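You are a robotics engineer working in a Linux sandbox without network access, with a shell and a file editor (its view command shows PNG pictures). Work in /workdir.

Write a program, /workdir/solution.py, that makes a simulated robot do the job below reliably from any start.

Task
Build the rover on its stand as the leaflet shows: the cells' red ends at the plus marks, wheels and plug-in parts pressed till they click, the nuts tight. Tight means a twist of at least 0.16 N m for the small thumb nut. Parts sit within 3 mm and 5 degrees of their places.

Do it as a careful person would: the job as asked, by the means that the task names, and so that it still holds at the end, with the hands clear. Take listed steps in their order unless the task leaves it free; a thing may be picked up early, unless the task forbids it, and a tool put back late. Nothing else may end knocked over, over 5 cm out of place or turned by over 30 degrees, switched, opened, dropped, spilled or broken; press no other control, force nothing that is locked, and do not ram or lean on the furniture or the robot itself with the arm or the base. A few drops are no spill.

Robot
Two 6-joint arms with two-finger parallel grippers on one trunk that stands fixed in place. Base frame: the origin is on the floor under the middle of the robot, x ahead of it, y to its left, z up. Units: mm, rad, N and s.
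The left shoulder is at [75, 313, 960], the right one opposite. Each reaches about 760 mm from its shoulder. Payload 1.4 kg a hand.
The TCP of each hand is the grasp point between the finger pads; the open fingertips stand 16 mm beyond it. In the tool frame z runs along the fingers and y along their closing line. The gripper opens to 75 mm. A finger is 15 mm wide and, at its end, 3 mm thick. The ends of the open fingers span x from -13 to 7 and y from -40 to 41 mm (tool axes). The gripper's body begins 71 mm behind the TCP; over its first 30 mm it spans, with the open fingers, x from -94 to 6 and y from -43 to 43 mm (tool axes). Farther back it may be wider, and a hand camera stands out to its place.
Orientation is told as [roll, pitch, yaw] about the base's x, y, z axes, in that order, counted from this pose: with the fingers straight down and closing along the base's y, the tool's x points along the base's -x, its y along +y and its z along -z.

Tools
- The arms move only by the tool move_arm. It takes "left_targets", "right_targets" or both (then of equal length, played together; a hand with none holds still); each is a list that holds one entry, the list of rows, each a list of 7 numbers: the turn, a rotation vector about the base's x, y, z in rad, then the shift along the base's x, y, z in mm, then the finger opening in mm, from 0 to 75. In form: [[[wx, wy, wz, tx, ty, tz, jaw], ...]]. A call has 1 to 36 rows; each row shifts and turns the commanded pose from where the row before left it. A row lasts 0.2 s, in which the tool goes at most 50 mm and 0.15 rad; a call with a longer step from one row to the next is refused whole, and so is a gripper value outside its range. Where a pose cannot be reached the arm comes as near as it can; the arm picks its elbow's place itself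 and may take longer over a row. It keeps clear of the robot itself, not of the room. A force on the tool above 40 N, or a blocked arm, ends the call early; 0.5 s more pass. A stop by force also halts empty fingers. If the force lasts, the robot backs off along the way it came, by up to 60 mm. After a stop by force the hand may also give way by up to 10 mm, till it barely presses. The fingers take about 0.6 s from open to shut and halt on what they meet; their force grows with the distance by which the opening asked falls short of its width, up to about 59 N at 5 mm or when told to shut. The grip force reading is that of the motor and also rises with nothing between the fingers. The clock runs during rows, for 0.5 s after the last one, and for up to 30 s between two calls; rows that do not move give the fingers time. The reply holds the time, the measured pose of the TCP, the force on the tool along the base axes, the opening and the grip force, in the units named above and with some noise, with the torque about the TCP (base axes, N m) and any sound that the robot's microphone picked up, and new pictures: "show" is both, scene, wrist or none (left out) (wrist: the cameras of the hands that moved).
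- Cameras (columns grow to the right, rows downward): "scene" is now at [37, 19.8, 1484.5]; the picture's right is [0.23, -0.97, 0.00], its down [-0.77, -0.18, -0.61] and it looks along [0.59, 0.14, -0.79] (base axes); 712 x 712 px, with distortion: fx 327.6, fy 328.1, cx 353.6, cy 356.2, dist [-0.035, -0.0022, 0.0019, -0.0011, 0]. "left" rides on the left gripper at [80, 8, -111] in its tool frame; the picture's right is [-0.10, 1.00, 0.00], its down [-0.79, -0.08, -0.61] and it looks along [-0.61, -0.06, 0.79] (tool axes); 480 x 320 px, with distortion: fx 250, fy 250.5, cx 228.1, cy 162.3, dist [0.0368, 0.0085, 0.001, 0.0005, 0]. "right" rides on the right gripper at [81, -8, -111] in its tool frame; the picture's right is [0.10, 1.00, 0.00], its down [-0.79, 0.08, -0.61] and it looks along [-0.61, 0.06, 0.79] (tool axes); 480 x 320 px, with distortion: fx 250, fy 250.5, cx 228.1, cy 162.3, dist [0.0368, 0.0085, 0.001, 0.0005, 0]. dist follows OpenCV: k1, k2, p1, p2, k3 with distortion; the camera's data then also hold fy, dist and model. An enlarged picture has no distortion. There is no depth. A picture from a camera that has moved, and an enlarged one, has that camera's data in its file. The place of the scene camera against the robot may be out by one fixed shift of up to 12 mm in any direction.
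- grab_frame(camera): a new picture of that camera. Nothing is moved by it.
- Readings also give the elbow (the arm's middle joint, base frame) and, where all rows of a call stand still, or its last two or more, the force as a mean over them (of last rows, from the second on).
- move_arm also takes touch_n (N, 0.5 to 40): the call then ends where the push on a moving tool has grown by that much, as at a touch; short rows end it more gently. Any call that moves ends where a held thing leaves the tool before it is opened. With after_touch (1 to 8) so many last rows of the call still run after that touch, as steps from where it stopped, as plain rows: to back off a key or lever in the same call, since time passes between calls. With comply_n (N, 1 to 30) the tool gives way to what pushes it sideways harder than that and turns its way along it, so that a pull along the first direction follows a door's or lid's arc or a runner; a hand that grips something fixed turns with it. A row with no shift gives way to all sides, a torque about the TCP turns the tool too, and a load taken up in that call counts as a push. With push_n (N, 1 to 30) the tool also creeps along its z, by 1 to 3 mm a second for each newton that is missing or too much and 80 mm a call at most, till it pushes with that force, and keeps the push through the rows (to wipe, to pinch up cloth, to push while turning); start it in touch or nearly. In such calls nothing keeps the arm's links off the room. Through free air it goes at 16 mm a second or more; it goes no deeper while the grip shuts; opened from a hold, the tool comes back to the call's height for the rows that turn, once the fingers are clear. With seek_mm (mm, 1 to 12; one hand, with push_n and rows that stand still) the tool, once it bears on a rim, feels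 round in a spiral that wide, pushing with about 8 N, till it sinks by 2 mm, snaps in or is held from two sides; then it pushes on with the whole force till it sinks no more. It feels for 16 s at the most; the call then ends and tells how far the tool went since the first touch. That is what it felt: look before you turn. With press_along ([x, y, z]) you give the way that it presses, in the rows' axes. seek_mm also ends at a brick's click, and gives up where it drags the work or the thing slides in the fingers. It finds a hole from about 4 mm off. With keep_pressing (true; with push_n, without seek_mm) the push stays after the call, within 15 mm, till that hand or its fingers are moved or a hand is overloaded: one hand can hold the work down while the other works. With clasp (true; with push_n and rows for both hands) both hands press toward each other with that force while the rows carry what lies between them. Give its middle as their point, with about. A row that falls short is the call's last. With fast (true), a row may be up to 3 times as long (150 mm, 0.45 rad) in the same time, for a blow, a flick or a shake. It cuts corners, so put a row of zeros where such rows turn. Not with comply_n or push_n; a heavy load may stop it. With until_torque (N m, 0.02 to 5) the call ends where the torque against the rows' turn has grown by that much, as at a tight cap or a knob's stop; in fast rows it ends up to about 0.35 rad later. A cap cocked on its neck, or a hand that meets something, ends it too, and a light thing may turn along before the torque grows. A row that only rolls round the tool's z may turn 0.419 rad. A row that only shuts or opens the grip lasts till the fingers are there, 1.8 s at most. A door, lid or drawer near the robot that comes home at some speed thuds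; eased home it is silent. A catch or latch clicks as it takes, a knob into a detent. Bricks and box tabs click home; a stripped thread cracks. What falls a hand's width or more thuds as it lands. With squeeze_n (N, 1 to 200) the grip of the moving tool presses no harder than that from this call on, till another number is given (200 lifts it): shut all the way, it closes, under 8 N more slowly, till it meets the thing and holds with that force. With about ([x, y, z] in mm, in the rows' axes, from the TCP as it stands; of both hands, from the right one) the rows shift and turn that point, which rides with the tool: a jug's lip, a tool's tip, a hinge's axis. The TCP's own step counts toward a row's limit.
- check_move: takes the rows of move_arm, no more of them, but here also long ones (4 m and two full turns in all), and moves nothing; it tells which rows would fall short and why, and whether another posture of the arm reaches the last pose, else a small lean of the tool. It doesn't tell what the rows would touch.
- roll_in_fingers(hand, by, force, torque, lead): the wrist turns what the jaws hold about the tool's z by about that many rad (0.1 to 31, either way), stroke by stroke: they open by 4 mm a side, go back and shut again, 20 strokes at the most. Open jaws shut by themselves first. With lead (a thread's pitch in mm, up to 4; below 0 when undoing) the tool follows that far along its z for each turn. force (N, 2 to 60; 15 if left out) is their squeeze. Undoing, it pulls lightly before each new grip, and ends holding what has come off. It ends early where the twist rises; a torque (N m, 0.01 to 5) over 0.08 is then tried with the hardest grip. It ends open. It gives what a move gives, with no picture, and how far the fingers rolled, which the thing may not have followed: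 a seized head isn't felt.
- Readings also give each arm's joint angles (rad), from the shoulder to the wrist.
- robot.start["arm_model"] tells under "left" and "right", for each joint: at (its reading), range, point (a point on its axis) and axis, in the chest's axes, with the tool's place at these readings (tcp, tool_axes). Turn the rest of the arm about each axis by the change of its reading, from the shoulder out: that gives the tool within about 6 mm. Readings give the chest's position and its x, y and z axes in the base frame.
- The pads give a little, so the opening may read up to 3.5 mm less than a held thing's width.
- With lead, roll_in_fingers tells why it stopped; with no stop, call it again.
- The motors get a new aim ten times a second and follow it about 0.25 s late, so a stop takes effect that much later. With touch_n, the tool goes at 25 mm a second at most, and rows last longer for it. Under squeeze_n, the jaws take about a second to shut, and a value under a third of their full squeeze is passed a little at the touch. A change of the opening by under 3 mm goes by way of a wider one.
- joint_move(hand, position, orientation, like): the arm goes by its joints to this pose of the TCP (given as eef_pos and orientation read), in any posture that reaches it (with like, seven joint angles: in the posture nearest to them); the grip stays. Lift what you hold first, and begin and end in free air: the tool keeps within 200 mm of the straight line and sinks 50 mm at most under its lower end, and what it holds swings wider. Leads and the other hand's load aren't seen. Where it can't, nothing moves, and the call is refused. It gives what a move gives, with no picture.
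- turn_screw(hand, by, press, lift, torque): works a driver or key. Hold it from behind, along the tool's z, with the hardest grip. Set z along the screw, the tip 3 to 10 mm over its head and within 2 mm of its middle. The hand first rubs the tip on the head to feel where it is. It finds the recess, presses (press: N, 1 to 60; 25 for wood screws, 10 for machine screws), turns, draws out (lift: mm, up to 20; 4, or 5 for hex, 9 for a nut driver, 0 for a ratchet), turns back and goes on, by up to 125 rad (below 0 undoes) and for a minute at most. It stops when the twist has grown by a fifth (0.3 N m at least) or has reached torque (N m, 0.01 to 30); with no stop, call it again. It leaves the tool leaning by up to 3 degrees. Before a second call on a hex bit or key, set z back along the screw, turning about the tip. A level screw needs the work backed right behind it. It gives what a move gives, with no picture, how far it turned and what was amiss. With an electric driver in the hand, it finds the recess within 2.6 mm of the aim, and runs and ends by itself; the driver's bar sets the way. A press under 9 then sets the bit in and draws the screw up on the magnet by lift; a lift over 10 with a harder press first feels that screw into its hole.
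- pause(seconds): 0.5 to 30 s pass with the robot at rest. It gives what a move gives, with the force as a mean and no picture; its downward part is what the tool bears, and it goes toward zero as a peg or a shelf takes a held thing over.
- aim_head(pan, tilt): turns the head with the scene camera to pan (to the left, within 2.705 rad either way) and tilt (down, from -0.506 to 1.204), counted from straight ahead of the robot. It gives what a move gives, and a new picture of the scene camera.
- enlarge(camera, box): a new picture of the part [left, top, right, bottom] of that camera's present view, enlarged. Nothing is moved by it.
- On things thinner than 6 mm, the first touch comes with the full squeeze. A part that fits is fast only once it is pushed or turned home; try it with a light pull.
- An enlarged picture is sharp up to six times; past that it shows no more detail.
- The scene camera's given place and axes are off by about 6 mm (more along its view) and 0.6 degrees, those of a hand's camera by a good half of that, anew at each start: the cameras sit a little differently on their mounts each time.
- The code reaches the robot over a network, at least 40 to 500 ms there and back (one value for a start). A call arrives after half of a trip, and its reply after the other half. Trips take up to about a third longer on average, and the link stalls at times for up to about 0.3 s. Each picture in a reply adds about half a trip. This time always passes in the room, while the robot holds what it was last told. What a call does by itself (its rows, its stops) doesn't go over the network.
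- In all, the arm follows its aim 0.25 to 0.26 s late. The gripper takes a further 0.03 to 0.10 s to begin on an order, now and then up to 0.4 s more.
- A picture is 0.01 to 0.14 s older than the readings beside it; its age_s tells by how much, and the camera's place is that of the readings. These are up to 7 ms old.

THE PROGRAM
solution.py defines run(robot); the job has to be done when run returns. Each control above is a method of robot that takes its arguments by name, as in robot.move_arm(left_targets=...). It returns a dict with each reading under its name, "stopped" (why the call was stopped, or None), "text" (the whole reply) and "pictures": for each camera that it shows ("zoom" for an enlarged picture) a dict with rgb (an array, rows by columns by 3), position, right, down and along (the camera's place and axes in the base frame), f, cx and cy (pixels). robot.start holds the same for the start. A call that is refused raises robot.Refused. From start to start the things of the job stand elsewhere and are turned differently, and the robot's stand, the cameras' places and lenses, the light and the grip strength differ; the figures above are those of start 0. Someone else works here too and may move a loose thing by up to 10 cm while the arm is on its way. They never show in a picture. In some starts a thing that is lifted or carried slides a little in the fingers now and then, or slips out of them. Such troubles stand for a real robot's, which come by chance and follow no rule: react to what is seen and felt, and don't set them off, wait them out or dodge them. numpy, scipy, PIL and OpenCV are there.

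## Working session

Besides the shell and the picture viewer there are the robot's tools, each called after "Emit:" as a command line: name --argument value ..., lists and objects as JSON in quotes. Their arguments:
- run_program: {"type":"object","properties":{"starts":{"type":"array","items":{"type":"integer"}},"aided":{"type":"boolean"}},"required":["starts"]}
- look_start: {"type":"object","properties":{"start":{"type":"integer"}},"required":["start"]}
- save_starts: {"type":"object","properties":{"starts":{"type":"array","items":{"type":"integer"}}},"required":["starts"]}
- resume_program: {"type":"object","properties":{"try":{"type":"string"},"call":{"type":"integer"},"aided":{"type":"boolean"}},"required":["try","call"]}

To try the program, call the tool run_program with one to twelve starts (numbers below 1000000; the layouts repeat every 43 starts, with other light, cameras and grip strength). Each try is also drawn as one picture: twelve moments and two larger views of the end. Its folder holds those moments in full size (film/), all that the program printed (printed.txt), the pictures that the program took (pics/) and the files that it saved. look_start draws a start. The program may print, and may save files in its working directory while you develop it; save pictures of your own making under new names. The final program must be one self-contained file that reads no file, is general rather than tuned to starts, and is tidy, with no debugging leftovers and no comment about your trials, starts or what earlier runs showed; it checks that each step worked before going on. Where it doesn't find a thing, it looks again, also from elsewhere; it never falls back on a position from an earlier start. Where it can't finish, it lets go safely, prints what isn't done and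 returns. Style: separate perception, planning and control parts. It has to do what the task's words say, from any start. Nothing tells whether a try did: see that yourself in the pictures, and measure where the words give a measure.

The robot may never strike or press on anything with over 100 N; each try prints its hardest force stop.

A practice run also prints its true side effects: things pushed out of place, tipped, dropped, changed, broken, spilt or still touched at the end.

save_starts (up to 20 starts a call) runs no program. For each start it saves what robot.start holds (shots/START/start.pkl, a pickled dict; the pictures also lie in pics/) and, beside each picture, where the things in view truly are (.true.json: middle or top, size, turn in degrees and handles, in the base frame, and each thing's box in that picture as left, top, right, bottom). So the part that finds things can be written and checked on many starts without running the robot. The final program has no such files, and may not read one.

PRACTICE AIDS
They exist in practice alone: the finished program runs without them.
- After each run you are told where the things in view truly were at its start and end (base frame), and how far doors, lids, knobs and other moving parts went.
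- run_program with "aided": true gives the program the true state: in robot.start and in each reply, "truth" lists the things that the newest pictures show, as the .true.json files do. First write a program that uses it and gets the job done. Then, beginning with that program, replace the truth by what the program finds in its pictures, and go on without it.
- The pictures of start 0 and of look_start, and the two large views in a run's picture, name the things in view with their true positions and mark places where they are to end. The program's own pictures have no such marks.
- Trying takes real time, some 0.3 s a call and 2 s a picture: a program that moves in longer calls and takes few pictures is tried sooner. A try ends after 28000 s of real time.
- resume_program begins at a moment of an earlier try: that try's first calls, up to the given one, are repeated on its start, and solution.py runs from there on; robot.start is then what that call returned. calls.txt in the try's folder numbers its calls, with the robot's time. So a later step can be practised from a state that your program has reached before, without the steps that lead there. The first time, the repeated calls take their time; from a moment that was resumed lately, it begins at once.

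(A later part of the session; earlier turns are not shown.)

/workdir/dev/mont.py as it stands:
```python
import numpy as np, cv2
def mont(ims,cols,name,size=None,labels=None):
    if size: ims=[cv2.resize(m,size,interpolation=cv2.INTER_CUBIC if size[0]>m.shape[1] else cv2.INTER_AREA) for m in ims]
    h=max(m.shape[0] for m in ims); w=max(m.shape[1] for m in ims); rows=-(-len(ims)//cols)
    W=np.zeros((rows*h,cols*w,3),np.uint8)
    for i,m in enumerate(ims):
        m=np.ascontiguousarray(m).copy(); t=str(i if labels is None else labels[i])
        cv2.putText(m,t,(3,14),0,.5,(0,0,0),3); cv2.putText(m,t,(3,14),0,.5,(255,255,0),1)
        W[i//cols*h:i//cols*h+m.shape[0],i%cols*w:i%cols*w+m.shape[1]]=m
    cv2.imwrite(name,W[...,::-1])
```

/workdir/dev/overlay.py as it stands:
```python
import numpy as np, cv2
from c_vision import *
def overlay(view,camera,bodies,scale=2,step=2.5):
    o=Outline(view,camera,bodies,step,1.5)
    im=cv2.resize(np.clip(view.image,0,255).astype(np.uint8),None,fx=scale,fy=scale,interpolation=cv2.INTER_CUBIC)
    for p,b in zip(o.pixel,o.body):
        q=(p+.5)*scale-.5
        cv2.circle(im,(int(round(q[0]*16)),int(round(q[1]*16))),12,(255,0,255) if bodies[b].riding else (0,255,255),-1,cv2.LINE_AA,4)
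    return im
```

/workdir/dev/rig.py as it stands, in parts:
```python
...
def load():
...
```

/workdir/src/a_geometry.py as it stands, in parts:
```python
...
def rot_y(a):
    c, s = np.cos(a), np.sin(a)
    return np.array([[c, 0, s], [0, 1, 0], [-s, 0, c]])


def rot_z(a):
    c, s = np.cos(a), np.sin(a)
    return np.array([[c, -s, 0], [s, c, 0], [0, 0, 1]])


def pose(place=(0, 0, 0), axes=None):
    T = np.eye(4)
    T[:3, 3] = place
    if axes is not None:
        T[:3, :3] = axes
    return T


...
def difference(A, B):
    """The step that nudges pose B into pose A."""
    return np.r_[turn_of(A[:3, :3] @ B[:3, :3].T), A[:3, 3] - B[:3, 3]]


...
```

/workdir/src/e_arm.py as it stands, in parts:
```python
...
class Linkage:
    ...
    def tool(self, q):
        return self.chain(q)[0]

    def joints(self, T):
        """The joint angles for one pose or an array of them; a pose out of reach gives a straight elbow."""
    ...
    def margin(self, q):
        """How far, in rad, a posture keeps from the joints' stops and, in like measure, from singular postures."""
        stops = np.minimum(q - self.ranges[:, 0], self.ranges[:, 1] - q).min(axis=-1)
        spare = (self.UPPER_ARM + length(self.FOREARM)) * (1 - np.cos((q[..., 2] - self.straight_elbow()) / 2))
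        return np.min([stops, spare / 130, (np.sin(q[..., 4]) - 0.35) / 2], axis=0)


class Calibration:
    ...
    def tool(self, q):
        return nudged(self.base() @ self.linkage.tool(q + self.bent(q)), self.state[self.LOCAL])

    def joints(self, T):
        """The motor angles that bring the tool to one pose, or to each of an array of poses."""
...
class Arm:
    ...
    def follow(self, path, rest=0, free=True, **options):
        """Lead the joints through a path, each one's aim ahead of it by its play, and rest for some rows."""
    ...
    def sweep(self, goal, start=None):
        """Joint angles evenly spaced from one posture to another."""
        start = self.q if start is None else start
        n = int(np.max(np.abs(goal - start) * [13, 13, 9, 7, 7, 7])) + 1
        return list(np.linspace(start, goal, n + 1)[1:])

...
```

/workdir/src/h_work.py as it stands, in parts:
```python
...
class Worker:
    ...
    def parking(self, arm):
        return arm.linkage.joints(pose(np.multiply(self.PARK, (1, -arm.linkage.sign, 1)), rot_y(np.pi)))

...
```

```bash
cd /workdir; grep -v "  look" runs/014_start3/log.txt | cut -c1-200 | awk '/turned|^[0-9]+ nut/{n++; if(n>70) next} {print}' | grep -v " hold \| settled\| held" | head -150
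```

```text
34 carry rear spacer left cost 0.2 w12 +12 +8 (22, 0, 74, 0.3) (22, 0, 74, 0.25)
44 down <-0.1 0.4 -0.0 | -2.4 -0.1 -0.4> [-0.9 -0.3 -0.4]
47 shut 11.70 12 <-0.1 -0.1 -0.0 | -0.9 -0.7 -0.4> [2.3 0.4 -0.1]
58 ready <0.3 0.1 -0.0 | -0.2 -0.3 0.2> [-2.1 0.9 0.1]
59 in <0.3 -0.1 0.1 | 0.5 0.4 1.2> [-2.0 2.0 1.5]
61 seen <0.3 -0.3 -0.0 | 0.6 0.1 1.6>
62 opened <-0.0 -0.0 -0.0 | 0.1 -0.7 -0.4> [-1.6 1.8 0.8]
65 left <0.0 -0.2 -0.0 | 1.0 -0.1 3.9> 0.96
65 carry left spacer left cost 0.0 w12 +12 +8 (10, 0, 42, 0.27) (7, 0, 44, 0.32)
73 down <-0.2 0.3 0.0 | -0.8 -0.1 0.2> [-6.0 0.5 1.2]
74 shut 11.80 12 <0.1 -0.3 -0.1 | 1.3 -0.5 0.3> [0.5 0.2 0.7]
84 ready <0.2 0.1 0.1 | -0.0 -0.5 -0.7> [-1.2 0.2 -0.4]
85 in <0.2 0.5 0.2 | -1.7 -0.5 2.7> [-1.3 0.3 4.8]
87 seen <-0.2 2.0 0.3 | -2.8 -0.1 2.9>
88 opened <-0.1 -0.0 -0.1 | -0.5 -0.4 0.6> [-0.8 0.6 -0.2]
91 left <0.4 -1.6 -0.0 | -3.5 -0.2 4.8> 0.90
91 carry right spacer left cost 0.1 w12 +12 +8 (14, 0, 37, 0.31) (14, 0, 37, 0.29)
98 down <-0.2 -0.0 -0.1 | -0.9 -0.5 1.4> [-1.7 1.0 0.1]
101 shut 11.70 12 <-0.2 -0.1 0.3 | 1.0 0.0 4.1> [-0.4 0.3 -0.2]
112 ready <0.0 -0.1 -0.0 | 0.3 -0.4 -1.2> [1.6 -1.4 0.1]
113 in <-2.7 -0.9 -0.6 | 0.9 -8.1 34.8> [-0.9 -1.2 10.9]
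115 seen <-3.9 -3.1 -0.7 | 2.4 -9.3 39.2>
116 opened <2.4 1.3 0.2 | -2.9 5.9 -27.5> [-0.2 -0.5 3.0]
119 left <-0.0 -0.6 0.3 | -0.1 0.2 -1.2> 0.27
119 carry deck right cost 0.0 w43 +12 +8 (7, 0, 44, 0.32) (7, 0, 44, 0.32)
130 down <0.0 0.1 0.1 | 0.6 -0.7 -2.0> [-0.4 -0.4 2.9]
133 shut 43.00 43.20 <0.1 -0.1 0.0 | 0.2 0.2 0.2> [0.6 -0.3 0.3]
146 ready <-0.0 -0.2 -0.2 | 1.5 -0.6 1.0> [0.3 -0.6 0.1]
147 in <0.1 0.1 -0.1 | -0.2 0.2 -0.2> [1.3 0.3 2.3]
149 seen <-0.0 -0.1 -0.3 | 0.1 -0.2 0.2>
150 opened <0.1 0.0 0.1 | -0.1 0.1 -0.1> [0.6 0.3 0.8]
153 left <7.7 -4.3 -0.1 | 0.1 0.2 -4.5> 0.99
153 carry rear nut right cost 0.0 w22 +12 +8 (7, 0, 59, 0.32) (7, 0, 59, 0.29)
162 down <-0.1 0.2 0.1 | -1.4 1.1 -0.0> [-0.3 -0.3 0.9]
164 shut 21.40 22.50 <0.1 -0.1 0.1 | 0.6 0.8 0.1> [0.6 0.4 0.2]
178 ready <0.1 -0.1 -0.1 | 0.7 0.2 -1.9> [2.4 1.4 0.5]
179 on <0.3 -0.0 -0.0 | -0.9 -0.1 3.4> [0.1 0.1 3.8]
181 seen <0.6 -0.1 -0.0 | 0.1 -0.3 4.3>
181 range [-10.0 25.0]
183 turned 0 21.80 10 <0.6 0.2 0.3 | -0.3 0.7 4.2> [-0.7 -1.0 1.2] [4.0 -13.0 0.0]
188 nut <0.2 1.2 0.0 | 0.9 0.4 5.4> 0.76
192 turned 1 21.50 44 <0.4 -0.4 0.3 | 0.8 2.0 3.6> [3.4 1.2 0.8] [3.0 0.0 4.0]
197 nut <0.2 1.0 0.0 | 0.9 0.5 5.3> 0.78
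199 turned 2 22.60 79 <0.5 -0.2 0.5 | 0.8 1.9 5.4> [2.0 0.6 1.2] [2.0 2.0 7.0]
204 nut <-0.0 1.0 -0.0 | 1.0 0.5 5.2> 0.76
206 turned 3 21.70 113 <0.3 -0.1 0.6 | 1.2 2.1 4.3> [1.4 0.4 1.5] [5.0 -7.0 -1.0]
211 nut <0.3 1.4 -0.0 | 0.8 0.7 5.3> 0.77
213 turned 4 22.40 148 <0.2 -0.4 0.3 | 1.3 2.2 4.4> [2.1 0.9 1.5] [2.0 -1.0 2.0]
218 nut <0.5 1.2 0.0 | 0.9 0.7 5.0> 0.74
220 turned 5 21.90 183 <0.3 -0.4 0.4 | 1.8 1.3 6.3> [2.3 0.9 1.6] [-1.0 9.0 2.0]
225 nut <0.3 0.9 0.0 | 1.0 0.4 4.8> 0.78
227 turned 6 22.00 218 <0.2 -0.2 -0.1 | 0.4 1.5 2.1> [4.0 2.0 0.6] [2.0 3.0 2.0]
232 nut <0.0 1.3 -0.0 | 0.8 0.6 5.2> 0.76
234 turned 7 22.00 252 <0.3 -0.1 0.6 | -0.3 1.8 5.9> [2.6 0.3 1.9] [0.0 -3.0 4.0]
239 nut <0.7 1.6 -0.0 | 0.8 0.7 4.8> 0.78
241 turned 8 22.10 287 <0.3 -0.6 0.4 | 0.6 2.5 5.3> [3.0 1.5 2.4] [4.0 9.0 4.0]
246 nut <0.4 1.0 0.0 | 1.0 0.6 4.4> 0.76
248 turned 9 22.20 321 <0.2 -0.6 0.4 | 1.2 1.9 4.2> [2.7 0.9 1.7] [1.0 2.0 2.0]
253 nut <0.3 1.3 -0.0 | 1.0 0.5 4.3> 0.79
255 turned 10 22.10 356 <0.1 -0.0 0.3 | 1.2 2.0 3.3> [2.6 1.5 1.7] [1.0 -5.0 1.0]
260 nut <0.3 1.2 0.0 | 1.1 0.5 4.3> 0.75
262 turned 11 22.10 391 <0.3 -0.6 0.3 | 0.8 2.6 3.2> [3.9 1.6 1.1] [-2.0 13.0 4.0]
267 nut <0.5 0.8 0.0 | 0.9 0.5 4.1> 0.77
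270 turned 12 22.00 426 <0.8 -0.6 0.1 | 1.5 0.9 4.6> [2.3 1.0 1.1] [0.0 6.0 2.0]
275 nut <0.4 0.7 0.0 | 1.1 0.4 3.9> 0.75
277 turned 13 22.20 460 <0.5 -0.3 0.7 | 0.4 2.8 4.6> [3.5 1.7 1.7] [-6.0 19.0 8.0]
282 nut <0.4 1.2 -0.0 | 0.9 0.5 4.2> 0.77
284 turned 14 21.90 495 <0.3 -0.7 0.3 | 0.4 2.1 4.0> [3.5 1.8 1.1] [1.0 0.0 4.0]
289 nut <0.6 1.3 -0.0 | 0.9 0.6 4.2> 0.73
291 turned 15 22.40 529 <0.4 -0.6 0.3 | 1.0 2.2 4.3> [1.5 0.2 1.3] [3.0 -1.0 4.0]
296 nut <0.7 1.4 0.0 | 0.8 0.8 4.5> 0.80
298 turned 16 21.70 564 <0.6 -0.5 0.1 | -0.3 1.9 4.5> [4.0 1.6 2.2] [-2.0 8.0 3.0]
303 nut <0.4 1.6 -0.0 | 0.7 0.8 4.2> 0.81
305 turned 17 22.30 599 <0.2 -0.5 0.1 | 0.6 1.9 1.6> [3.3 1.5 0.6] [0.0 6.0 0.0]
310 nut <0.5 1.5 0.0 | 0.8 0.7 3.9> 0.81
312 turned 18 21.80 634 <0.4 -0.5 0.6 | 1.0 1.7 4.2> [0.7 0.1 1.8] [-2.0 3.0 4.0]
317 nut <0.4 0.9 -0.0 | 0.9 0.5 3.7> 0.76
319 turned 19 21.90 668 <0.6 -0.4 0.5 | 1.0 2.3 5.0> [-0.1 -0.2 1.6] [0.0 -4.0 2.0]
324 nut <0.1 0.8 -0.0 | 1.0 0.6 3.6> 0.78
326 turned 20 21.80 703 <0.3 0.1 0.3 | 0.2 1.7 4.6> [2.9 1.1 1.7] [-1.0 1.0 1.0]
331 nut <0.0 1.1 -0.0 | 0.9 0.5 3.3> 0.81
333 turned 21 21.80 738 <0.0 -0.4 0.1 | 1.3 0.9 1.5> [2.9 1.4 1.3] [-2.0 2.0 1.0]
338 nut <-0.0 1.7 -0.0 | 0.9 0.5 3.4> 0.78
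340 turned 22 22.10 773 <0.2 -0.3 0.1 | 0.9 0.1 1.0> [2.4 0.4 0.9] [2.0 -2.0 0.0]
345 nut <0.4 1.6 -0.0 | 0.8 0.5 3.4> 0.73
347 turned 23 22.10 807 <0.1 -0.2 0.3 | 0.9 2.5 3.6> [2.8 0.7 1.9] [0.0 6.0 6.0]
352 nut <0.9 0.9 0.0 | 0.9 0.6 3.3> 0.78
354 turned 24 21.80 842 <-0.3 -0.1 0.5 | 1.0 2.0 1.3> [2.7 1.1 1.6] [-2.0 -2.0 1.0]
359 nut <1.0 0.9 0.0 | 0.8 0.7 3.3> 0.79
361 turned 25 22.10 876 <0.4 -0.5 0.5 | 0.8 3.1 4.3> [3.1 1.1 2.1] [-5.0 10.0 5.0]
366 nut <-0.2 0.9 0.0 | 0.3 0.3 3.2> 0.35
370 turned 26 22.00 911 <0.5 -0.3 0.2 | 0.2 1.3 1.0> [0.3 -0.4 0.1] [1.0 3.0 4.0]
375 nut <0.4 1.5 -0.0 | 0.8 0.6 3.2> 0.77
377 turned 27 22.00 946 <0.2 -0.2 0.4 | -0.2 2.2 -0.0> [2.5 0.9 0.3] [5.0 -2.0 -2.0]
382 nut <0.0 1.1 0.0 | 1.0 0.4 2.8> 0.80
385 turned 28 22.40 980 <0.2 0.0 0.4 | -0.7 1.5 2.5> [3.8 1.8 1.5] [-4.0 0.0 0.0]
390 nut <0.1 0.0 0.0 | -0.1 0.3 0.9> 0.78
394 turned 29 21.80 1015 <0.6 -0.4 0.2 | -0.1 0.9 1.8> [3.5 1.5 2.2] [-7.0 5.0 5.0]
399 nut <0.2 1.5 -0.0 | 1.2 0.2 1.8> 0.77
401 carry left nut right cost 0.0 w22 +12 +8 (0, 0, 52, 0.32) (0, 0, 52, 0.32)
410 down <0.1 0.2 -0.1 | 0.2 -0.2 0.5> [1.6 -0.7 -0.2]
411 shut 21.50 22.50 <-0.0 0.2 -0.1 | -1.3 -0.3 -0.2> [0.4 -0.2 0.9]
422 ready <0.2 0.2 0.1 | -0.4 0.3 0.3> [-1.1 0.1 -0.2]
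423 on <-0.2 0.1 -0.1 | 0.4 -0.1 4.2> [0.3 1.2 5.0]
425 seen <0.8 0.3 0.1 | -0.4 -0.0 4.9>
425 range [-35.0 35.0]
427 turned 0 21.60 35 <-0.1 0.5 0.4 | -0.1 -0.2 5.0> [-3.3 -3.6 0.1] [1.0 -7.0 3.0]
432 nut <-0.4 -0.5 -0.0 | -0.1 -0.1 5.2> 0.78
436 turned 1 22.10 104 <-0.4 0.1 0.2 | -0.2 -1.3 4.9> [-4.2 -4.8 0.6] [6.0 -11.0 8.0]
441 nut <-0.4 -0.7 -0.0 | 0.0 -0.2 5.4> 0.80
445 turned 2 22.00 174 <-0.2 -0.1 0.3 | 0.0 -0.8 4.6> [-4.2 -4.7 -0.6] [2.0 -4.0 5.0]
450 nut <0.1 -0.8 -0.0 | 0.1 -0.2 5.3> 0.79
452 turned 3 22.10 244 <-0.0 -0.2 0.4 | 0.2 0.6 5.5> [-3.0 -3.3 0.3] [0.0 -2.0 3.0]
457 nut <-0.4 -0.5 0.0 | -0.0 -0.1 5.1> 0.75
459 turned 4 21.60 314 <-0.3 -0.1 0.1 | 1.0 -1.7 4.8> [-3.0 -3.5 0.5] [-1.0 -1.0 2.0]
464 nut <-0.4 -1.1 -0.0 | 0.0 -0.2 4.8> 0.83
650 carry right nut right cost 0.0 w22 +12 +8 (0, 0, 52, 0.32) (0, 0, 52, 0.32)
658 down <-0.1 -0.3 0.2 | -0.1 0.4 0.4> [2.6 1.3 -1.1]
659 shut 21.60 22.50 <0.1 0.1 -0.3 | -0.5 -0.6 -1.1> [-0.3 0.1 0.3]
672 ready <-0.0 0.1 -0.0 | 0.2 -0.3 -0.3> [1.2 0.7 0.1]
673 on <-0.1 0.1 0.1 | 0.5 0.7 4.5> [0.3 -0.6 5.2]
675 seen <0.2 0.8 0.0 | 0.1 0.5 4.8>
675 range [-85.0 90.0]
   [783 move_arm {'until_torque': 0.4}] stopped in row 17 (right hand): the torque grew by the amount asked; the commanded pose is now the measured one
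   [791 move_arm {'until_torque': 0.4}] stopped in row 3 (right hand): the torque grew by the amount asked; the commanded pose is now the measured one
796 carry beacon right cost 0.0 w21 +12 +8 (0, 0, 52, 0.29) (0, 0, 52, 0.32)
803 down <0.2 -0.2 -0.0 | 1.2 2.3 0.3> [-0.3 -1.5 0.4]
806 shut 19.90 21 <0.0 -0.1 0.2 | -0.5 0.1 0.5> [0.4 0.1 -0.1]
817 ready <-0.1 -0.1 0.2 | -0.1 0.6 0.4> [-5.2 -3.0 -0.8]
   [818 move_arm {'touch_n': 10}] stopped in row 14 (right hand): the force on the tool changed by as much as was asked; the commanded pose now lies on the row's line, as far along as the tool got
818 pushed 10 <0.3 0.1 0.5 | -2.2 -1.2 3.6> [-0.8 -0.1 0.4]
   [819 move_arm {'touch_n': 16}] heard: snap | stopped in row 22 (right hand): the force on the tool changed by as much as was asked; the commanded pose now lies on the row's line, as far along as th
819 pushed 16 <0.2 0.3 0.0 | -1.5 -0.9 -2.6> [0.2 -1.0 1.0]
821 seen <0.5 0.4 -0.2 | -0.1 -1.7 -2.1>
822 opened <-0.2 0.1 -0.4 | 0.4 0.5 1.4> [-1.2 -0.8 0.2]
825 left <0.9 1.0 0.1 | -0.6 -0.7 -0.2> 0.85
825 carry distance sensor right cost 0.0 w44 +12 +8 (0, 0, 52, 0.32) (0, 0, 52, 0.32)
832 down <0.1 -0.2 -0.1 | 1.6 1.6 1.4> [-0.8 -0.5 0.7]
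835 shut 42.90 43.60 <-0.1 0.1 -0.2 | 0.3 -1.3 -0.3> [0.2 -0.1 0.3]
845 ready <-0.1 -0.1 0.0 | -0.2 -0.5 -0.5> [-2.2 -1.2 -0.2]
   [846 move_arm {'touch_n': 10}] stopped in row 13 (right hand): the force on the tool changed by as much as was asked; the commanded pose now lies on the row's line, as far along as the tool got
846 pushed 10 <-0.1 0.1 0.0 | -1.7 -1.6 5.5> [-1.4 -1.2 -0.5]
   [847 move_arm {'touch_n': 16}] heard: snap | stopped in row 23 (right hand): the force on the tool changed by as much as was asked; the commanded pose now lies on the row's line, as far along as th
847 pushed 16 <0.6 -0.2 0.2 | -1.5 0.7 -0.3> [0.3 1.4 -2.1]
849 seen <0.4 -0.3 -0.2 | -0.2 -0.5 0.2>
850 opened <0.0 0.0 0.0 | 0.1 -0.2 -0.3> [1.1 0.9 0.2]
853 left <0.5 -0.2 -0.1 | -0.2 -0.5 0.1> 0.87
853 carry control module right cost 0.0 w44 +12 +8 (7, 0, 44, 0.32) (7, 0, 44, 0.32)
862 down <0.2 -0.2 -0.2 | 0.6 -0.9 -0.3> [0.1 0.5 0.2]
863 shut 44.50 44 <-0.0 0.4 -0.0 | -1.1 -0.1 -1.8> [-0.3 0.1 0.4]
```

```bash
cd /workdir; grep -v "  look" runs/014_start3/log.txt | cut -c1-160 | awk '$1>630 && $1<800 || $1>860' | grep -v " hold \| settled\| held" | head -60; python3 - <<'E'
import os,glob,numpy as np
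for r in ('014_start3','012_start3','012_start7','009_start3'):
    calls=[l.split() for l in open(f'/workdir/runs/{r}/calls.txt')]
    T={int(c[0]):float(c[1]) for c in calls}; N={int(c[0]):c[3] for c in calls}
    fs=sorted(glob.glob(f'/workdir/runs/{r}/ov/*.jpg')); n=[int(os.path.basename(f)[:4]) for f in fs]; t=[os.path.getmtime(f) for f in fs]
    A=[];b=[]
    for i in range(len(n)-1):
        ks=range(n[i]+1,n[i+1]+1)
        mv=[k for k in ks if N[k]=='move_arm']
        A.append([len(mv),sum(N[k] in('grab_frame','enlarge') for k in ks),T[n[i+1]]-T[n[i]]]); b.append(t[i+1]-t[i])
    if len(b)>5: print(r,len(b),np.sum(A,0),sum(b),np.linalg.lstsq(np.array(A),np.array(b),rcond=None)[0])
E
```

```text
632 nut <-0.7 -0.8 0.0 | -0.2 0.7 0.2> 0.77
636 turned 28 22.20 1989 <-0.4 0.0 0.3 | 1.1 -0.4 0.9> [-2.4 -2.5 1.4] [-9.0 10.0 2.0]
641 nut <-0.6 -0.4 0.0 | -0.0 -0.2 -0.1> 0.82
644 turned 29 21.90 2058 <-0.2 0.0 0.9 | 0.7 0.1 -0.4> [-4.1 -4.4 0.1] [0.0 -7.0 7.0]
649 nut <-0.4 -0.8 -0.0 | -0.1 -0.2 -0.5> 0.88
650 carry right nut right cost 0.0 w22 +12 +8 (0, 0, 52, 0.32) (0, 0, 52, 0.32)
658 down <-0.1 -0.3 0.2 | -0.1 0.4 0.4> [2.6 1.3 -1.1]
659 shut 21.60 22.50 <0.1 0.1 -0.3 | -0.5 -0.6 -1.1> [-0.3 0.1 0.3]
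672 ready <-0.0 0.1 -0.0 | 0.2 -0.3 -0.3> [1.2 0.7 0.1]
673 on <-0.1 0.1 0.1 | 0.5 0.7 4.5> [0.3 -0.6 5.2]
675 seen <0.2 0.8 0.0 | 0.1 0.5 4.8>
675 range [-85.0 90.0]
677 turned 0 21.80 84 <-0.2 -0.1 0.6 | -0.1 -0.6 5.4> [0.7 -0.3 1.4] [2.0 -15.0 4.0]
682 nut <-0.4 -0.3 -0.0 | -0.5 0.1 5.6> 0.84
685 turned 1 21.70 259 <0.4 -0.2 0.7 | 0.0 -0.5 4.6> [0.7 0.4 1.1] [2.0 -25.0 0.0]
690 nut <-0.5 -0.6 -0.0 | -0.3 -0.3 5.7> 0.82
693 turned 2 21.40 433 <-0.1 0.1 1.0 | 0.1 -0.9 5.0> [-1.0 -0.9 0.7] [7.0 -31.0 5.0]
698 nut <-0.8 -0.4 0.0 | -0.6 -0.2 5.2> 0.83
700 turned 3 21.40 608 <0.0 0.1 0.1 | -0.2 -1.4 4.7> [1.9 -0.0 0.5] [-4.0 6.0 3.0]
705 nut <-0.9 -0.1 0.0 | -0.5 -0.3 4.8> 0.88
709 turned 4 21.90 782 <-0.3 0.1 0.6 | -1.2 -1.0 4.2> [1.8 0.1 1.6] [4.0 -4.0 6.0]
714 nut <-0.5 -0.4 0.0 | -0.5 -0.2 4.2> 0.83
717 turned 5 21.60 956 <-0.2 0.2 0.7 | -0.2 -0.5 3.8> [0.3 -0.4 1.1] [9.0 -31.0 1.0]
722 nut <-0.7 -0.0 0.0 | -0.6 -0.0 3.5> 0.82
725 turned 6 21.90 1131 <-0.1 -0.2 0.8 | -0.3 -0.7 2.6> [0.8 -0.1 0.6] [7.0 -33.0 5.0]
730 nut <-0.4 -0.7 -0.0 | -0.4 -0.1 3.0> 0.81
732 turned 7 21.70 1305 <0.0 0.3 0.5 | -0.1 0.2 3.0> [-1.6 -1.6 2.9] [11.0 -40.0 -1.0]
737 nut <-0.8 -0.1 0.0 | -0.6 -0.1 2.7> 0.83
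740 turned 8 21.70 1479 <0.3 -0.0 0.6 | 0.3 1.0 1.9> [0.0 -0.4 1.4] [9.0 -30.0 -1.0]
745 nut <-0.5 -0.3 0.0 | -0.4 -0.3 2.2> 0.79
748 turned 9 21.80 1654 <-0.3 0.2 0.8 | 0.0 -1.2 2.5> [-0.1 -0.8 1.6] [6.0 -39.0 -1.0]
753 nut <-0.3 -0.3 -0.0 | -0.4 0.1 1.4> 0.84
755 turned 10 21.60 1828 <0.5 0.1 0.9 | 0.1 0.4 1.7> [0.5 -0.1 0.1] [10.0 -24.0 2.0]
760 nut <-0.9 -0.4 0.0 | -0.6 -0.3 1.3> 0.78
762 turned 11 21.70 2002 <0.6 -0.1 0.4 | 0.1 0.3 0.2> [2.3 1.8 1.4] [-7.0 16.0 3.0]
767 nut <-0.4 -0.5 -0.0 | -0.4 -0.0 0.5> 0.83
769 turned 12 21.50 2177 <0.4 -0.2 0.5 | -0.2 -0.0 -0.0> [2.5 0.6 1.0] [-5.0 12.0 8.0]
774 nut <-1.2 -0.3 0.0 | -0.5 -0.2 0.7> 0.79
776 turned 13 21.70 2351 <-0.1 -0.1 0.9 | 0.2 0.7 0.6> [0.5 -0.8 0.6] [10.0 -23.0 7.0]
781 nut <-0.5 0.1 0.0 | -0.3 0.3 0.0> 0.81
   [783 move_arm {'until_torque': 0.4}] stopped in row 17 (right hand): the torque grew by the amount asked; the commanded pose is now the measured one
783 turned 14 21.40 2440 <-0.5 -0.6 85.6 | 1.4 -0.6 0.2> [-3.6 -2.1 -0.8] [-11.0 -1.0 8.0]
787 nut <-0.7 0.1 0.0 | -0.5 -0.4 -0.3> 0.79
   [791 move_arm {'until_torque': 0.4}] stopped in row 3 (right hand): the torque grew by the amount asked; the commanded pose is now the measured one
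791 turned 15 21.30 2443 <-0.1 0.4 172.1 | 0.8 0.4 -0.2> [4.1 2.9 0.2] [-11.0 -5.0 -2.0]
795 nut <-0.5 -0.5 -0.0 | -0.3 -0.0 -0.5> 0.93
796 carry beacon right cost 0.0 w21 +12 +8 (0, 0, 52, 0.29) (0, 0, 52, 0.32)
   [818 move_arm {'touch_n': 10}] stopped in row 14 (right hand): the force on the tool changed by as much as was asked; the commanded pose now lies on the row'
   [819 move_arm {'touch_n': 16}] heard: snap | stopped in row 22 (right hand): the force on the tool changed by as much as was asked; the commanded pose now li
   [846 move_arm {'touch_n': 10}] stopped in row 13 (right hand): the force on the tool changed by as much as was asked; the commanded pose now lies on the row'
   [847 move_arm {'touch_n': 16}] heard: snap | stopped in row 23 (right hand): the force on the tool changed by as much as was asked; the commanded pose now li
862 down <0.2 -0.2 -0.2 | 0.6 -0.9 -0.3> [0.1 0.5 0.2]
863 shut 44.50 44 <-0.0 0.4 -0.0 | -1.1 -0.1 -1.8> [-0.3 0.1 0.4]
876 ready <-0.1 -0.1 0.2 | -0.5 0.4 -0.3> [1.2 0.3 0.3]
   [877 move_arm {'touch_n': 10}] stopped in row 14 (right hand): the force on the tool changed by as much as was asked; the commanded pose now lies on the row'
877 pushed 10 <-0.1 0.2 0.2 | -1.2 0.9 0.7> [-3.6 -2.7 -1.4]
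   [878 move_arm {'touch_n': 16}] heard: snap | stopped in row 20 (right hand): the force on the tool changed by as much as was asked; the commanded pose now li
878 pushed 16 <0.1 -0.2 0.2 | -1.3 0.5 0.2> [-2.2 -2.2 -0.3]
880 seen <-0.1 0.4 0.2 | 0.0 -0.1 1.1>
881 opened <-0.3 0.5 -0.4 | -1.0 -1.6 -0.9> [-1.8 -1.2 0.0]
014_start3 148 [ 575.  294. 1613.] 3333.8658409118652 [0.86158289 0.96836486 1.58463759]
012_start3 61 [138. 120. 509.] 992.0439367294312 [0.29003812 0.8446535  1.67649046]
012_start7 27 [ 60.   52.  244.1] 458.780015707016 [ 0.87751582 -2.46358175  2.20662742]
009_start3 37 [123.   72.  326.1] 521.6600179672241 [0.47970626 0.33076817 1.35371639]
```

```bash
cd /workdir; awk 'NR>1{printf "%s:%s:%.1f  ", $1,substr($4,1,1),$2-p} {p=$2}' runs/014_start3/calls.txt | tr ' ' '\n' | grep . | sed -n '1,33p;794,852p;675,700p' | tr '\n' ' '; nproc; free -m | head -2; cat tmp/t_plan.py | head -40
```

```text
2:m:4.1 3:a:1.4 4:e:0.5 5:e:0.5 6:e:0.4 7:e:0.5 8:e:0.4 9:e:0.4 10:e:0.5 11:e:0.4 12:m:16.0 13:m:1.0 14:g:0.3 15:g:0.5 16:m:3.7 17:m:1.0 18:g:0.3 19:g:0.5 20:m:4.1 21:m:1.0 22:g:0.3 23:m:5.7 24:m:5.0 25:m:1.1 26:g:0.2 27:g:0.7 28:m:3.8 29:m:1.1 30:g:0.4 31:g:0.5 32:m:4.5 33:m:1.0 34:g:0.3 676:m:3.1 677:m:4.2 678:m:1.2 679:m:1.2 680:m:5.5 681:g:0.3 682:e:0.4 683:m:2.8 684:m:1.4 685:m:7.5 686:m:1.3 687:m:1.2 688:m:5.6 689:g:0.3 690:e:0.4 691:m:2.7 692:m:1.4 693:m:7.5 694:m:1.2 695:m:1.2 696:m:5.7 697:g:0.3 698:e:0.5 699:m:2.7 700:m:7.4 701:m:1.0 795:e:0.4 796:m:3.6 797:m:5.5 798:g:0.4 799:e:0.4 800:m:2.4 801:g:0.3 802:e:0.4 803:m:2.8 804:m:1.0 805:m:1.0 806:m:2.3 807:g:0.3 808:e:0.4 809:m:3.2 810:m:4.5 811:g:0.3 812:e:0.5 813:m:2.8 814:g:0.2 815:e:0.5 816:m:2.6 817:m:1.1 818:m:3.6 819:m:5.4 820:g:0.3 821:e:0.4 822:m:3.3 823:m:2.1 824:g:0.3 825:e:0.5 826:m:6.8 827:g:0.3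 828:e:0.5 829:m:2.1 830:g:0.3 831:e:0.4 832:m:3.3 833:m:1.1 834:m:1.0 835:m:1.8 836:g:0.3 837:e:0.6 838:m:3.0 839:m:3.3 840:g:0.3 841:e:0.4 842:m:3.4 843:g:0.3 844:e:0.4 845:m:3.0 846:m:3.5 847:m:5.5 848:g:0.3 849:e:0.4 850:m:3.5 851:m:2.1 852:g:0.3 853:e:0.4 2
               total        used        free      shared  buff/cache   available
Mem:            3984         300        3719          13         177        3683
import sys; sys.path[:0]=['dev','src','tmp']
from t_search import *
from g_plan import *
def describe(c):
    a,b=c.start@c.grasp,c.goal@c.grasp; d=lambda T:(int(np.degrees(np.arccos(-T[2,2]))),int(np.degrees(np.arcsin(T[2,1]))),int(np.degrees(np.arcsin(-T[2,:3]@c.arm.mount[:3,2]))),round(float(c.arm.linkage.margin(c.arm.calibration.joints(T))),2))
    return f"{c.arm.name[0]} {c.cost:.1f} w{c.width:.0f} +{c.opening-c.width:.0f} +{c.release-c.width:.0f} {d(a)} {d(b)}"+('' if c.seat else f' -> {c.goal[:3,3].round()}')
if __name__=='__main__':
  for s in map(int,sys.argv[1:]):
    view,cam,bench,T=load(s); Search(view,cam,bench).complete()
    class R: start=pickle.load(open(f'shots/{s}/start.pkl','rb'))
    arms=[Arm(R,n) for n in('left','right')]; P=Planner(bench,arms); print(s,bench.chassis.pose[:3,3],bench.front)
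    for seat in STEPS:
        for _ in range(4):
            t=time.time()
            try: c=P.next_carry(seat)
            except (Trouble,IndexError) as e: print('  ',seat.name,'TROUBLE',e); break
            print('  ',seat.name,describe(c),f'{time.time()-t:.1f}s'); c.part.pose=c.goal; c.part.seat=c.seat
            if c.seat: break
```

```bash
cd /workdir; python3 - <<'E'
import json,glob,numpy as np
for s in range(20):
    f=glob.glob(f'shots/{s}/**/*scene*.true.json',recursive=True)
    if not f: print(s,'none'); continue
    T=json.load(open(f[0])); T=T if isinstance(T,list) else T.get('things',T)
    if s==0: print(T[0])
    by={}
    for t in T: by.setdefault(t['name'],[]).append(t)
    P=lambda t:t.get('middle',t.get('top'))
    out=[]
    for n,zs in (('spacer',()),('ball caster',()),('line sensor',(760,)),('control module',(760,)),('distance sensor',(767,768)),('beacon',(764,765)),('rover deck',(769,)),('gear motor',(762,763)),('drive wheel',(778,)),('rover cell',(759,)),('small thumb nut',(756,757))):
        for t in by.get(n,[]):
            p=P(t)
            if round(p[2]) not in zs: out.append(f"{n.split()[-1][:4]}({p[0]:.0f},{p[1]:.0f},{p[2]:.0f})")
    d=by.get('rover deck'); print(s,'deck',[round(v) for v in P(d[0])[:2]] if d else None,' '.join(out))
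E
```

```text
{'name': 'gear motor', 'centre': [578.0, 241.0, 762.0], 'size': [25.0, 25.0, 69.0], 'yaw': -92.0, 'tilt': 90, 'foot_top_z': [750.0, 775.0], 'box': [313, 337, 337, 351]}Traceback (most recent call last):
  File "<stdin>", line 14, in <module>
TypeError: 'NoneType' object is not subscriptable
```

```bash
cd /workdir; python3 - <<'E'
import json,glob,numpy as np
for s in range(20):
    f=glob.glob(f'shots/{s}/**/*scene*.true.json',recursive=True)
    if not f: print(s,'none'); continue
    T=json.load(open(f[0])); T=T if isinstance(T,list) else T.get('things',T)
    by={}
    for t in T: by.setdefault(t['name'],[]).append(t)
    P=lambda t:t['centre']
    out=[]
    for n,zs in (('spacer',()),('ball caster',()),('line sensor',(760,)),('control module',(760,)),('distance sensor',(767,768)),('beacon',(764,765)),('rover deck',(769,)),('gear motor',(762,763)),('drive wheel',(778,)),('rover cell',(759,)),('small thumb nut',(756,757))):
        for t in by.get(n,[]):
            p=P(t)
            if round(p[2]) not in zs: out.append(f"{n[:4]}({p[0]:.0f},{p[1]:.0f},{p[2]:.0f}{'/%d'%t['tilt'] if t.get('tilt') else ''})")
    d=by.get('rover deck'); print(s,'deck',[round(v) for v in P(d[0])[:2]] if d else None,' '.join(out))
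print(set(by))
E
```

```text
0 deck [612, -198] spac(539,327,764) spac(617,326,764) spac(390,364,746/90) ball(378,35,753)
1 deck [404, -236] spac(504,308,764) spac(335,310,764) spac(383,269,764) ball(209,134,763)
2 deck [523, -329] spac(526,188,764) spac(559,189,764) spac(618,197,754) ball(606,-19,753)
3 deck [438, -289] spac(555,282,754) spac(472,277,764) spac(500,150,764) ball(232,122,753)
4 deck [481, -345] spac(529,193,764) spac(611,219,754) spac(565,216,764) ball(610,-42,753) line(279,222,755/19) cont(267,-430,751/5)
5 deck [499, -335] spac(480,195,764) spac(425,181,764) spac(599,199,754) ball(519,47,763)
6 deck [552, -235] spac(616,298,764) spac(660,313,746/90) spac(600,200,764) ball(492,121,752/71)
7 deck [562, -298] spac(613,241,764) spac(619,280,764) spac(600,150,764) ball(637,203,763)
8 deck [562, -385] spac(559,139,764) spac(503,146,764) spac(329,160,754) ball(363,-59,753)
9 deck [530, -296] spac(676,279,754) spac(527,242,764) spac(639,275,764) ball(596,108,763)
10 deck [598, -293] spac(326,340,754) spac(576,249,764) ball(663,159,752/71)
11 deck [466, -181] spac(543,353,746/90) spac(482,298,764) spac(407,332,764) ball(279,67,753)
12 deck [569, -232] spac(646,330,754) spac(660,296,754) spac(698,301,754) ball(375,249,763)
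13 deck [572, -335] spac(612,206,764) spac(511,184,764) spac(693,195,754) ball(312,195,753)
14 deck [484, -338] spac(560,206,754) spac(484,222,764) spac(500,100,764) ball(305,144,763)
15 deck [545, -384] spac(510,148,764) spac(538,83,764) spac(653,150,754) ball(627,-51,753)
16 deck [441, -239] spac(466,312,764) spac(567,332,754) spac(500,200,764) ball(219,178,753)
17 deck [450, -392] spac(598,146,754) spac(568,179,754) spac(507,177,764) ball(306,74,763) line(230,157,755/20)
18 deck [594, -294] spac(652,242,754) spac(588,262,764) spac(317,296,754) ball(405,93,763)
19 deck [577, -279] spac(566,229,764) spac(350,239,764) spac(511,230,764) ball(332,10,753)
{'line sensor', 'gear motor', 'ball caster', 'rover deck', 'rover cell', 'control module', 'drive wheel', 'small thumb nut', 'spacer'}
```

```bash
cd /workdir; cat > dev/exp2.py <<'E'
import os; os.environ['OMP_NUM_THREADS']=os.environ['OPENBLAS_NUM_THREADS']='1'
import sys,traceback,pickle; sys.path[:0]=['/workdir/dev','/workdir/src']
from rig import *
def run(robot):
    w=Worker(robot)
    for a in w.arms: a.follow(a.sweep(w.parking(a)))
    rng=np.random.default_rng(int(os.getcwd().split('start')[-1])); out=[]
    for arm in w.arms:
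        s=-arm.linkage.sign; n=0
        home=arm.linkage.joints(pose((400,s*200,860),rot_y(np.pi))); arm.follow(arm.sweep(home))
        while n<70:
            y=s*rng.uniform(-120,480); z=rng.choice([750,790,850,900]); 
            R=rot_z(rng.uniform(-np.pi,np.pi))@rot_y(rng.uniform(0,0.8))@rot_z(rng.uniform(-np.pi,np.pi))@rot_y(np.pi)
            xs=np.arange(380,139,-20); m=np.array([arm.linkage.margin(arm.linkage.joints(pose((x,y,z),R))) for x in xs])
            if m[:9].min()<0.08: continue
            x1=xs[np.argmax(m<0.08)-1] if (m<0.08).any() else xs[-1]
            path=[arm.linkage.tool(q) for q in np.linspace(arm.q,arm.linkage.joints(pose((380,y,z),R)),7)]+[pose((x,y,z),R) for x in np.arange(370,x1-1,-10)]
            rows=[[float(v) for v in (*difference(b,a),40)] for a,b in zip(path,path[1:])]
            r=robot.check_move(**{arm.name+'_targets':[rows]}); n+=1
            out.append((arm.name,path,r['text']))
        arm.follow(arm.sweep(w.parking(arm)))
    pickle.dump(out,open('body.pkl','wb'))
E
cp dev/exp2.py solution.py
```

```text
(no output)
```

Emit:
run_program --starts '[3]'

```text
start 3: the program ran to its end; ended at 62 s after 146 calls; force stops 0; side effects: none; picture: runs/015_start3/film.png
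truly, at the start (base frame, mm): gear motor middle [415.0, 165.0, 762.0], turned -91.0 degrees; gear motor middle [254.0, -188.0, 762.0], turned -88.0 degrees; spacer middle [555.0, 282.0, 754.0], turned -91.0 degrees; spacer middle [472.0, 277.0, 764.0], turned -118.0 degrees; spacer middle [500.0, 150.0, 764.0], turned -90.0 degrees; rover deck middle [438.0, -289.0, 769.0], turned -89.0 degrees; rover cell middle [281.0, 270.0, 759.0], turned -90.0 degrees; rover cell middle [336.0, 270.0, 759.0], turned -90.0 degrees; ball caster middle [232.0, 122.0, 753.0], turned 17.0 degrees; line sensor middle [345.0, 145.0, 760.0], turned -90.0 degrees; drive wheel middle [419.0, 280.0, 778.0], turned -180.0 degrees; drive wheel middle [272.0, -313.0, 778.0], turned -179.0 degrees; small thumb nut middle [324.0, -157.0, 756.0], turned -89.0 degrees; small thumb nut middle [325.0, -217.0, 756.0], turned -89.0 degrees; small thumb nut middle [326.0, -277.0, 756.0], turned -89.0 degrees; control module middle [381.0, -167.0, 760.0], turned -89.0 degrees
truly, at the end (base frame, mm): gear motor middle [415.0, 165.0, 762.0], turned -91.0 degrees; gear motor middle [254.0, -188.0, 762.0], turned -88.0 degrees; spacer middle [555.0, 282.0, 754.0], turned -91.0 degrees; spacer middle [472.0, 277.0, 764.0], turned -118.0 degrees; spacer middle [500.0, 150.0, 764.0], turned -90.0 degrees; rover deck middle [438.0, -289.0, 769.0], turned -89.0 degrees; rover cell middle [281.0, 270.0, 759.0], turned -90.0 degrees; rover cell middle [336.0, 270.0, 759.0], turned -90.0 degrees; ball caster middle [232.0, 122.0, 753.0], turned 17.0 degrees; line sensor middle [345.0, 145.0, 760.0], turned -90.0 degrees; drive wheel middle [419.0, 280.0, 778.0], turned -180.0 degrees; drive wheel middle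 [272.0, -313.0, 778.0], turned -179.0 degrees; small thumb nut middle [324.0, -157.0, 756.0], turned -89.0 degrees; small thumb nut middle [325.0, -217.0, 756.0], turned -89.0 degrees; small thumb nut middle [326.0, -277.0, 756.0], turned -89.0 degrees; control module middle [381.0, -167.0, 760.0], turned -89.0 degrees
```

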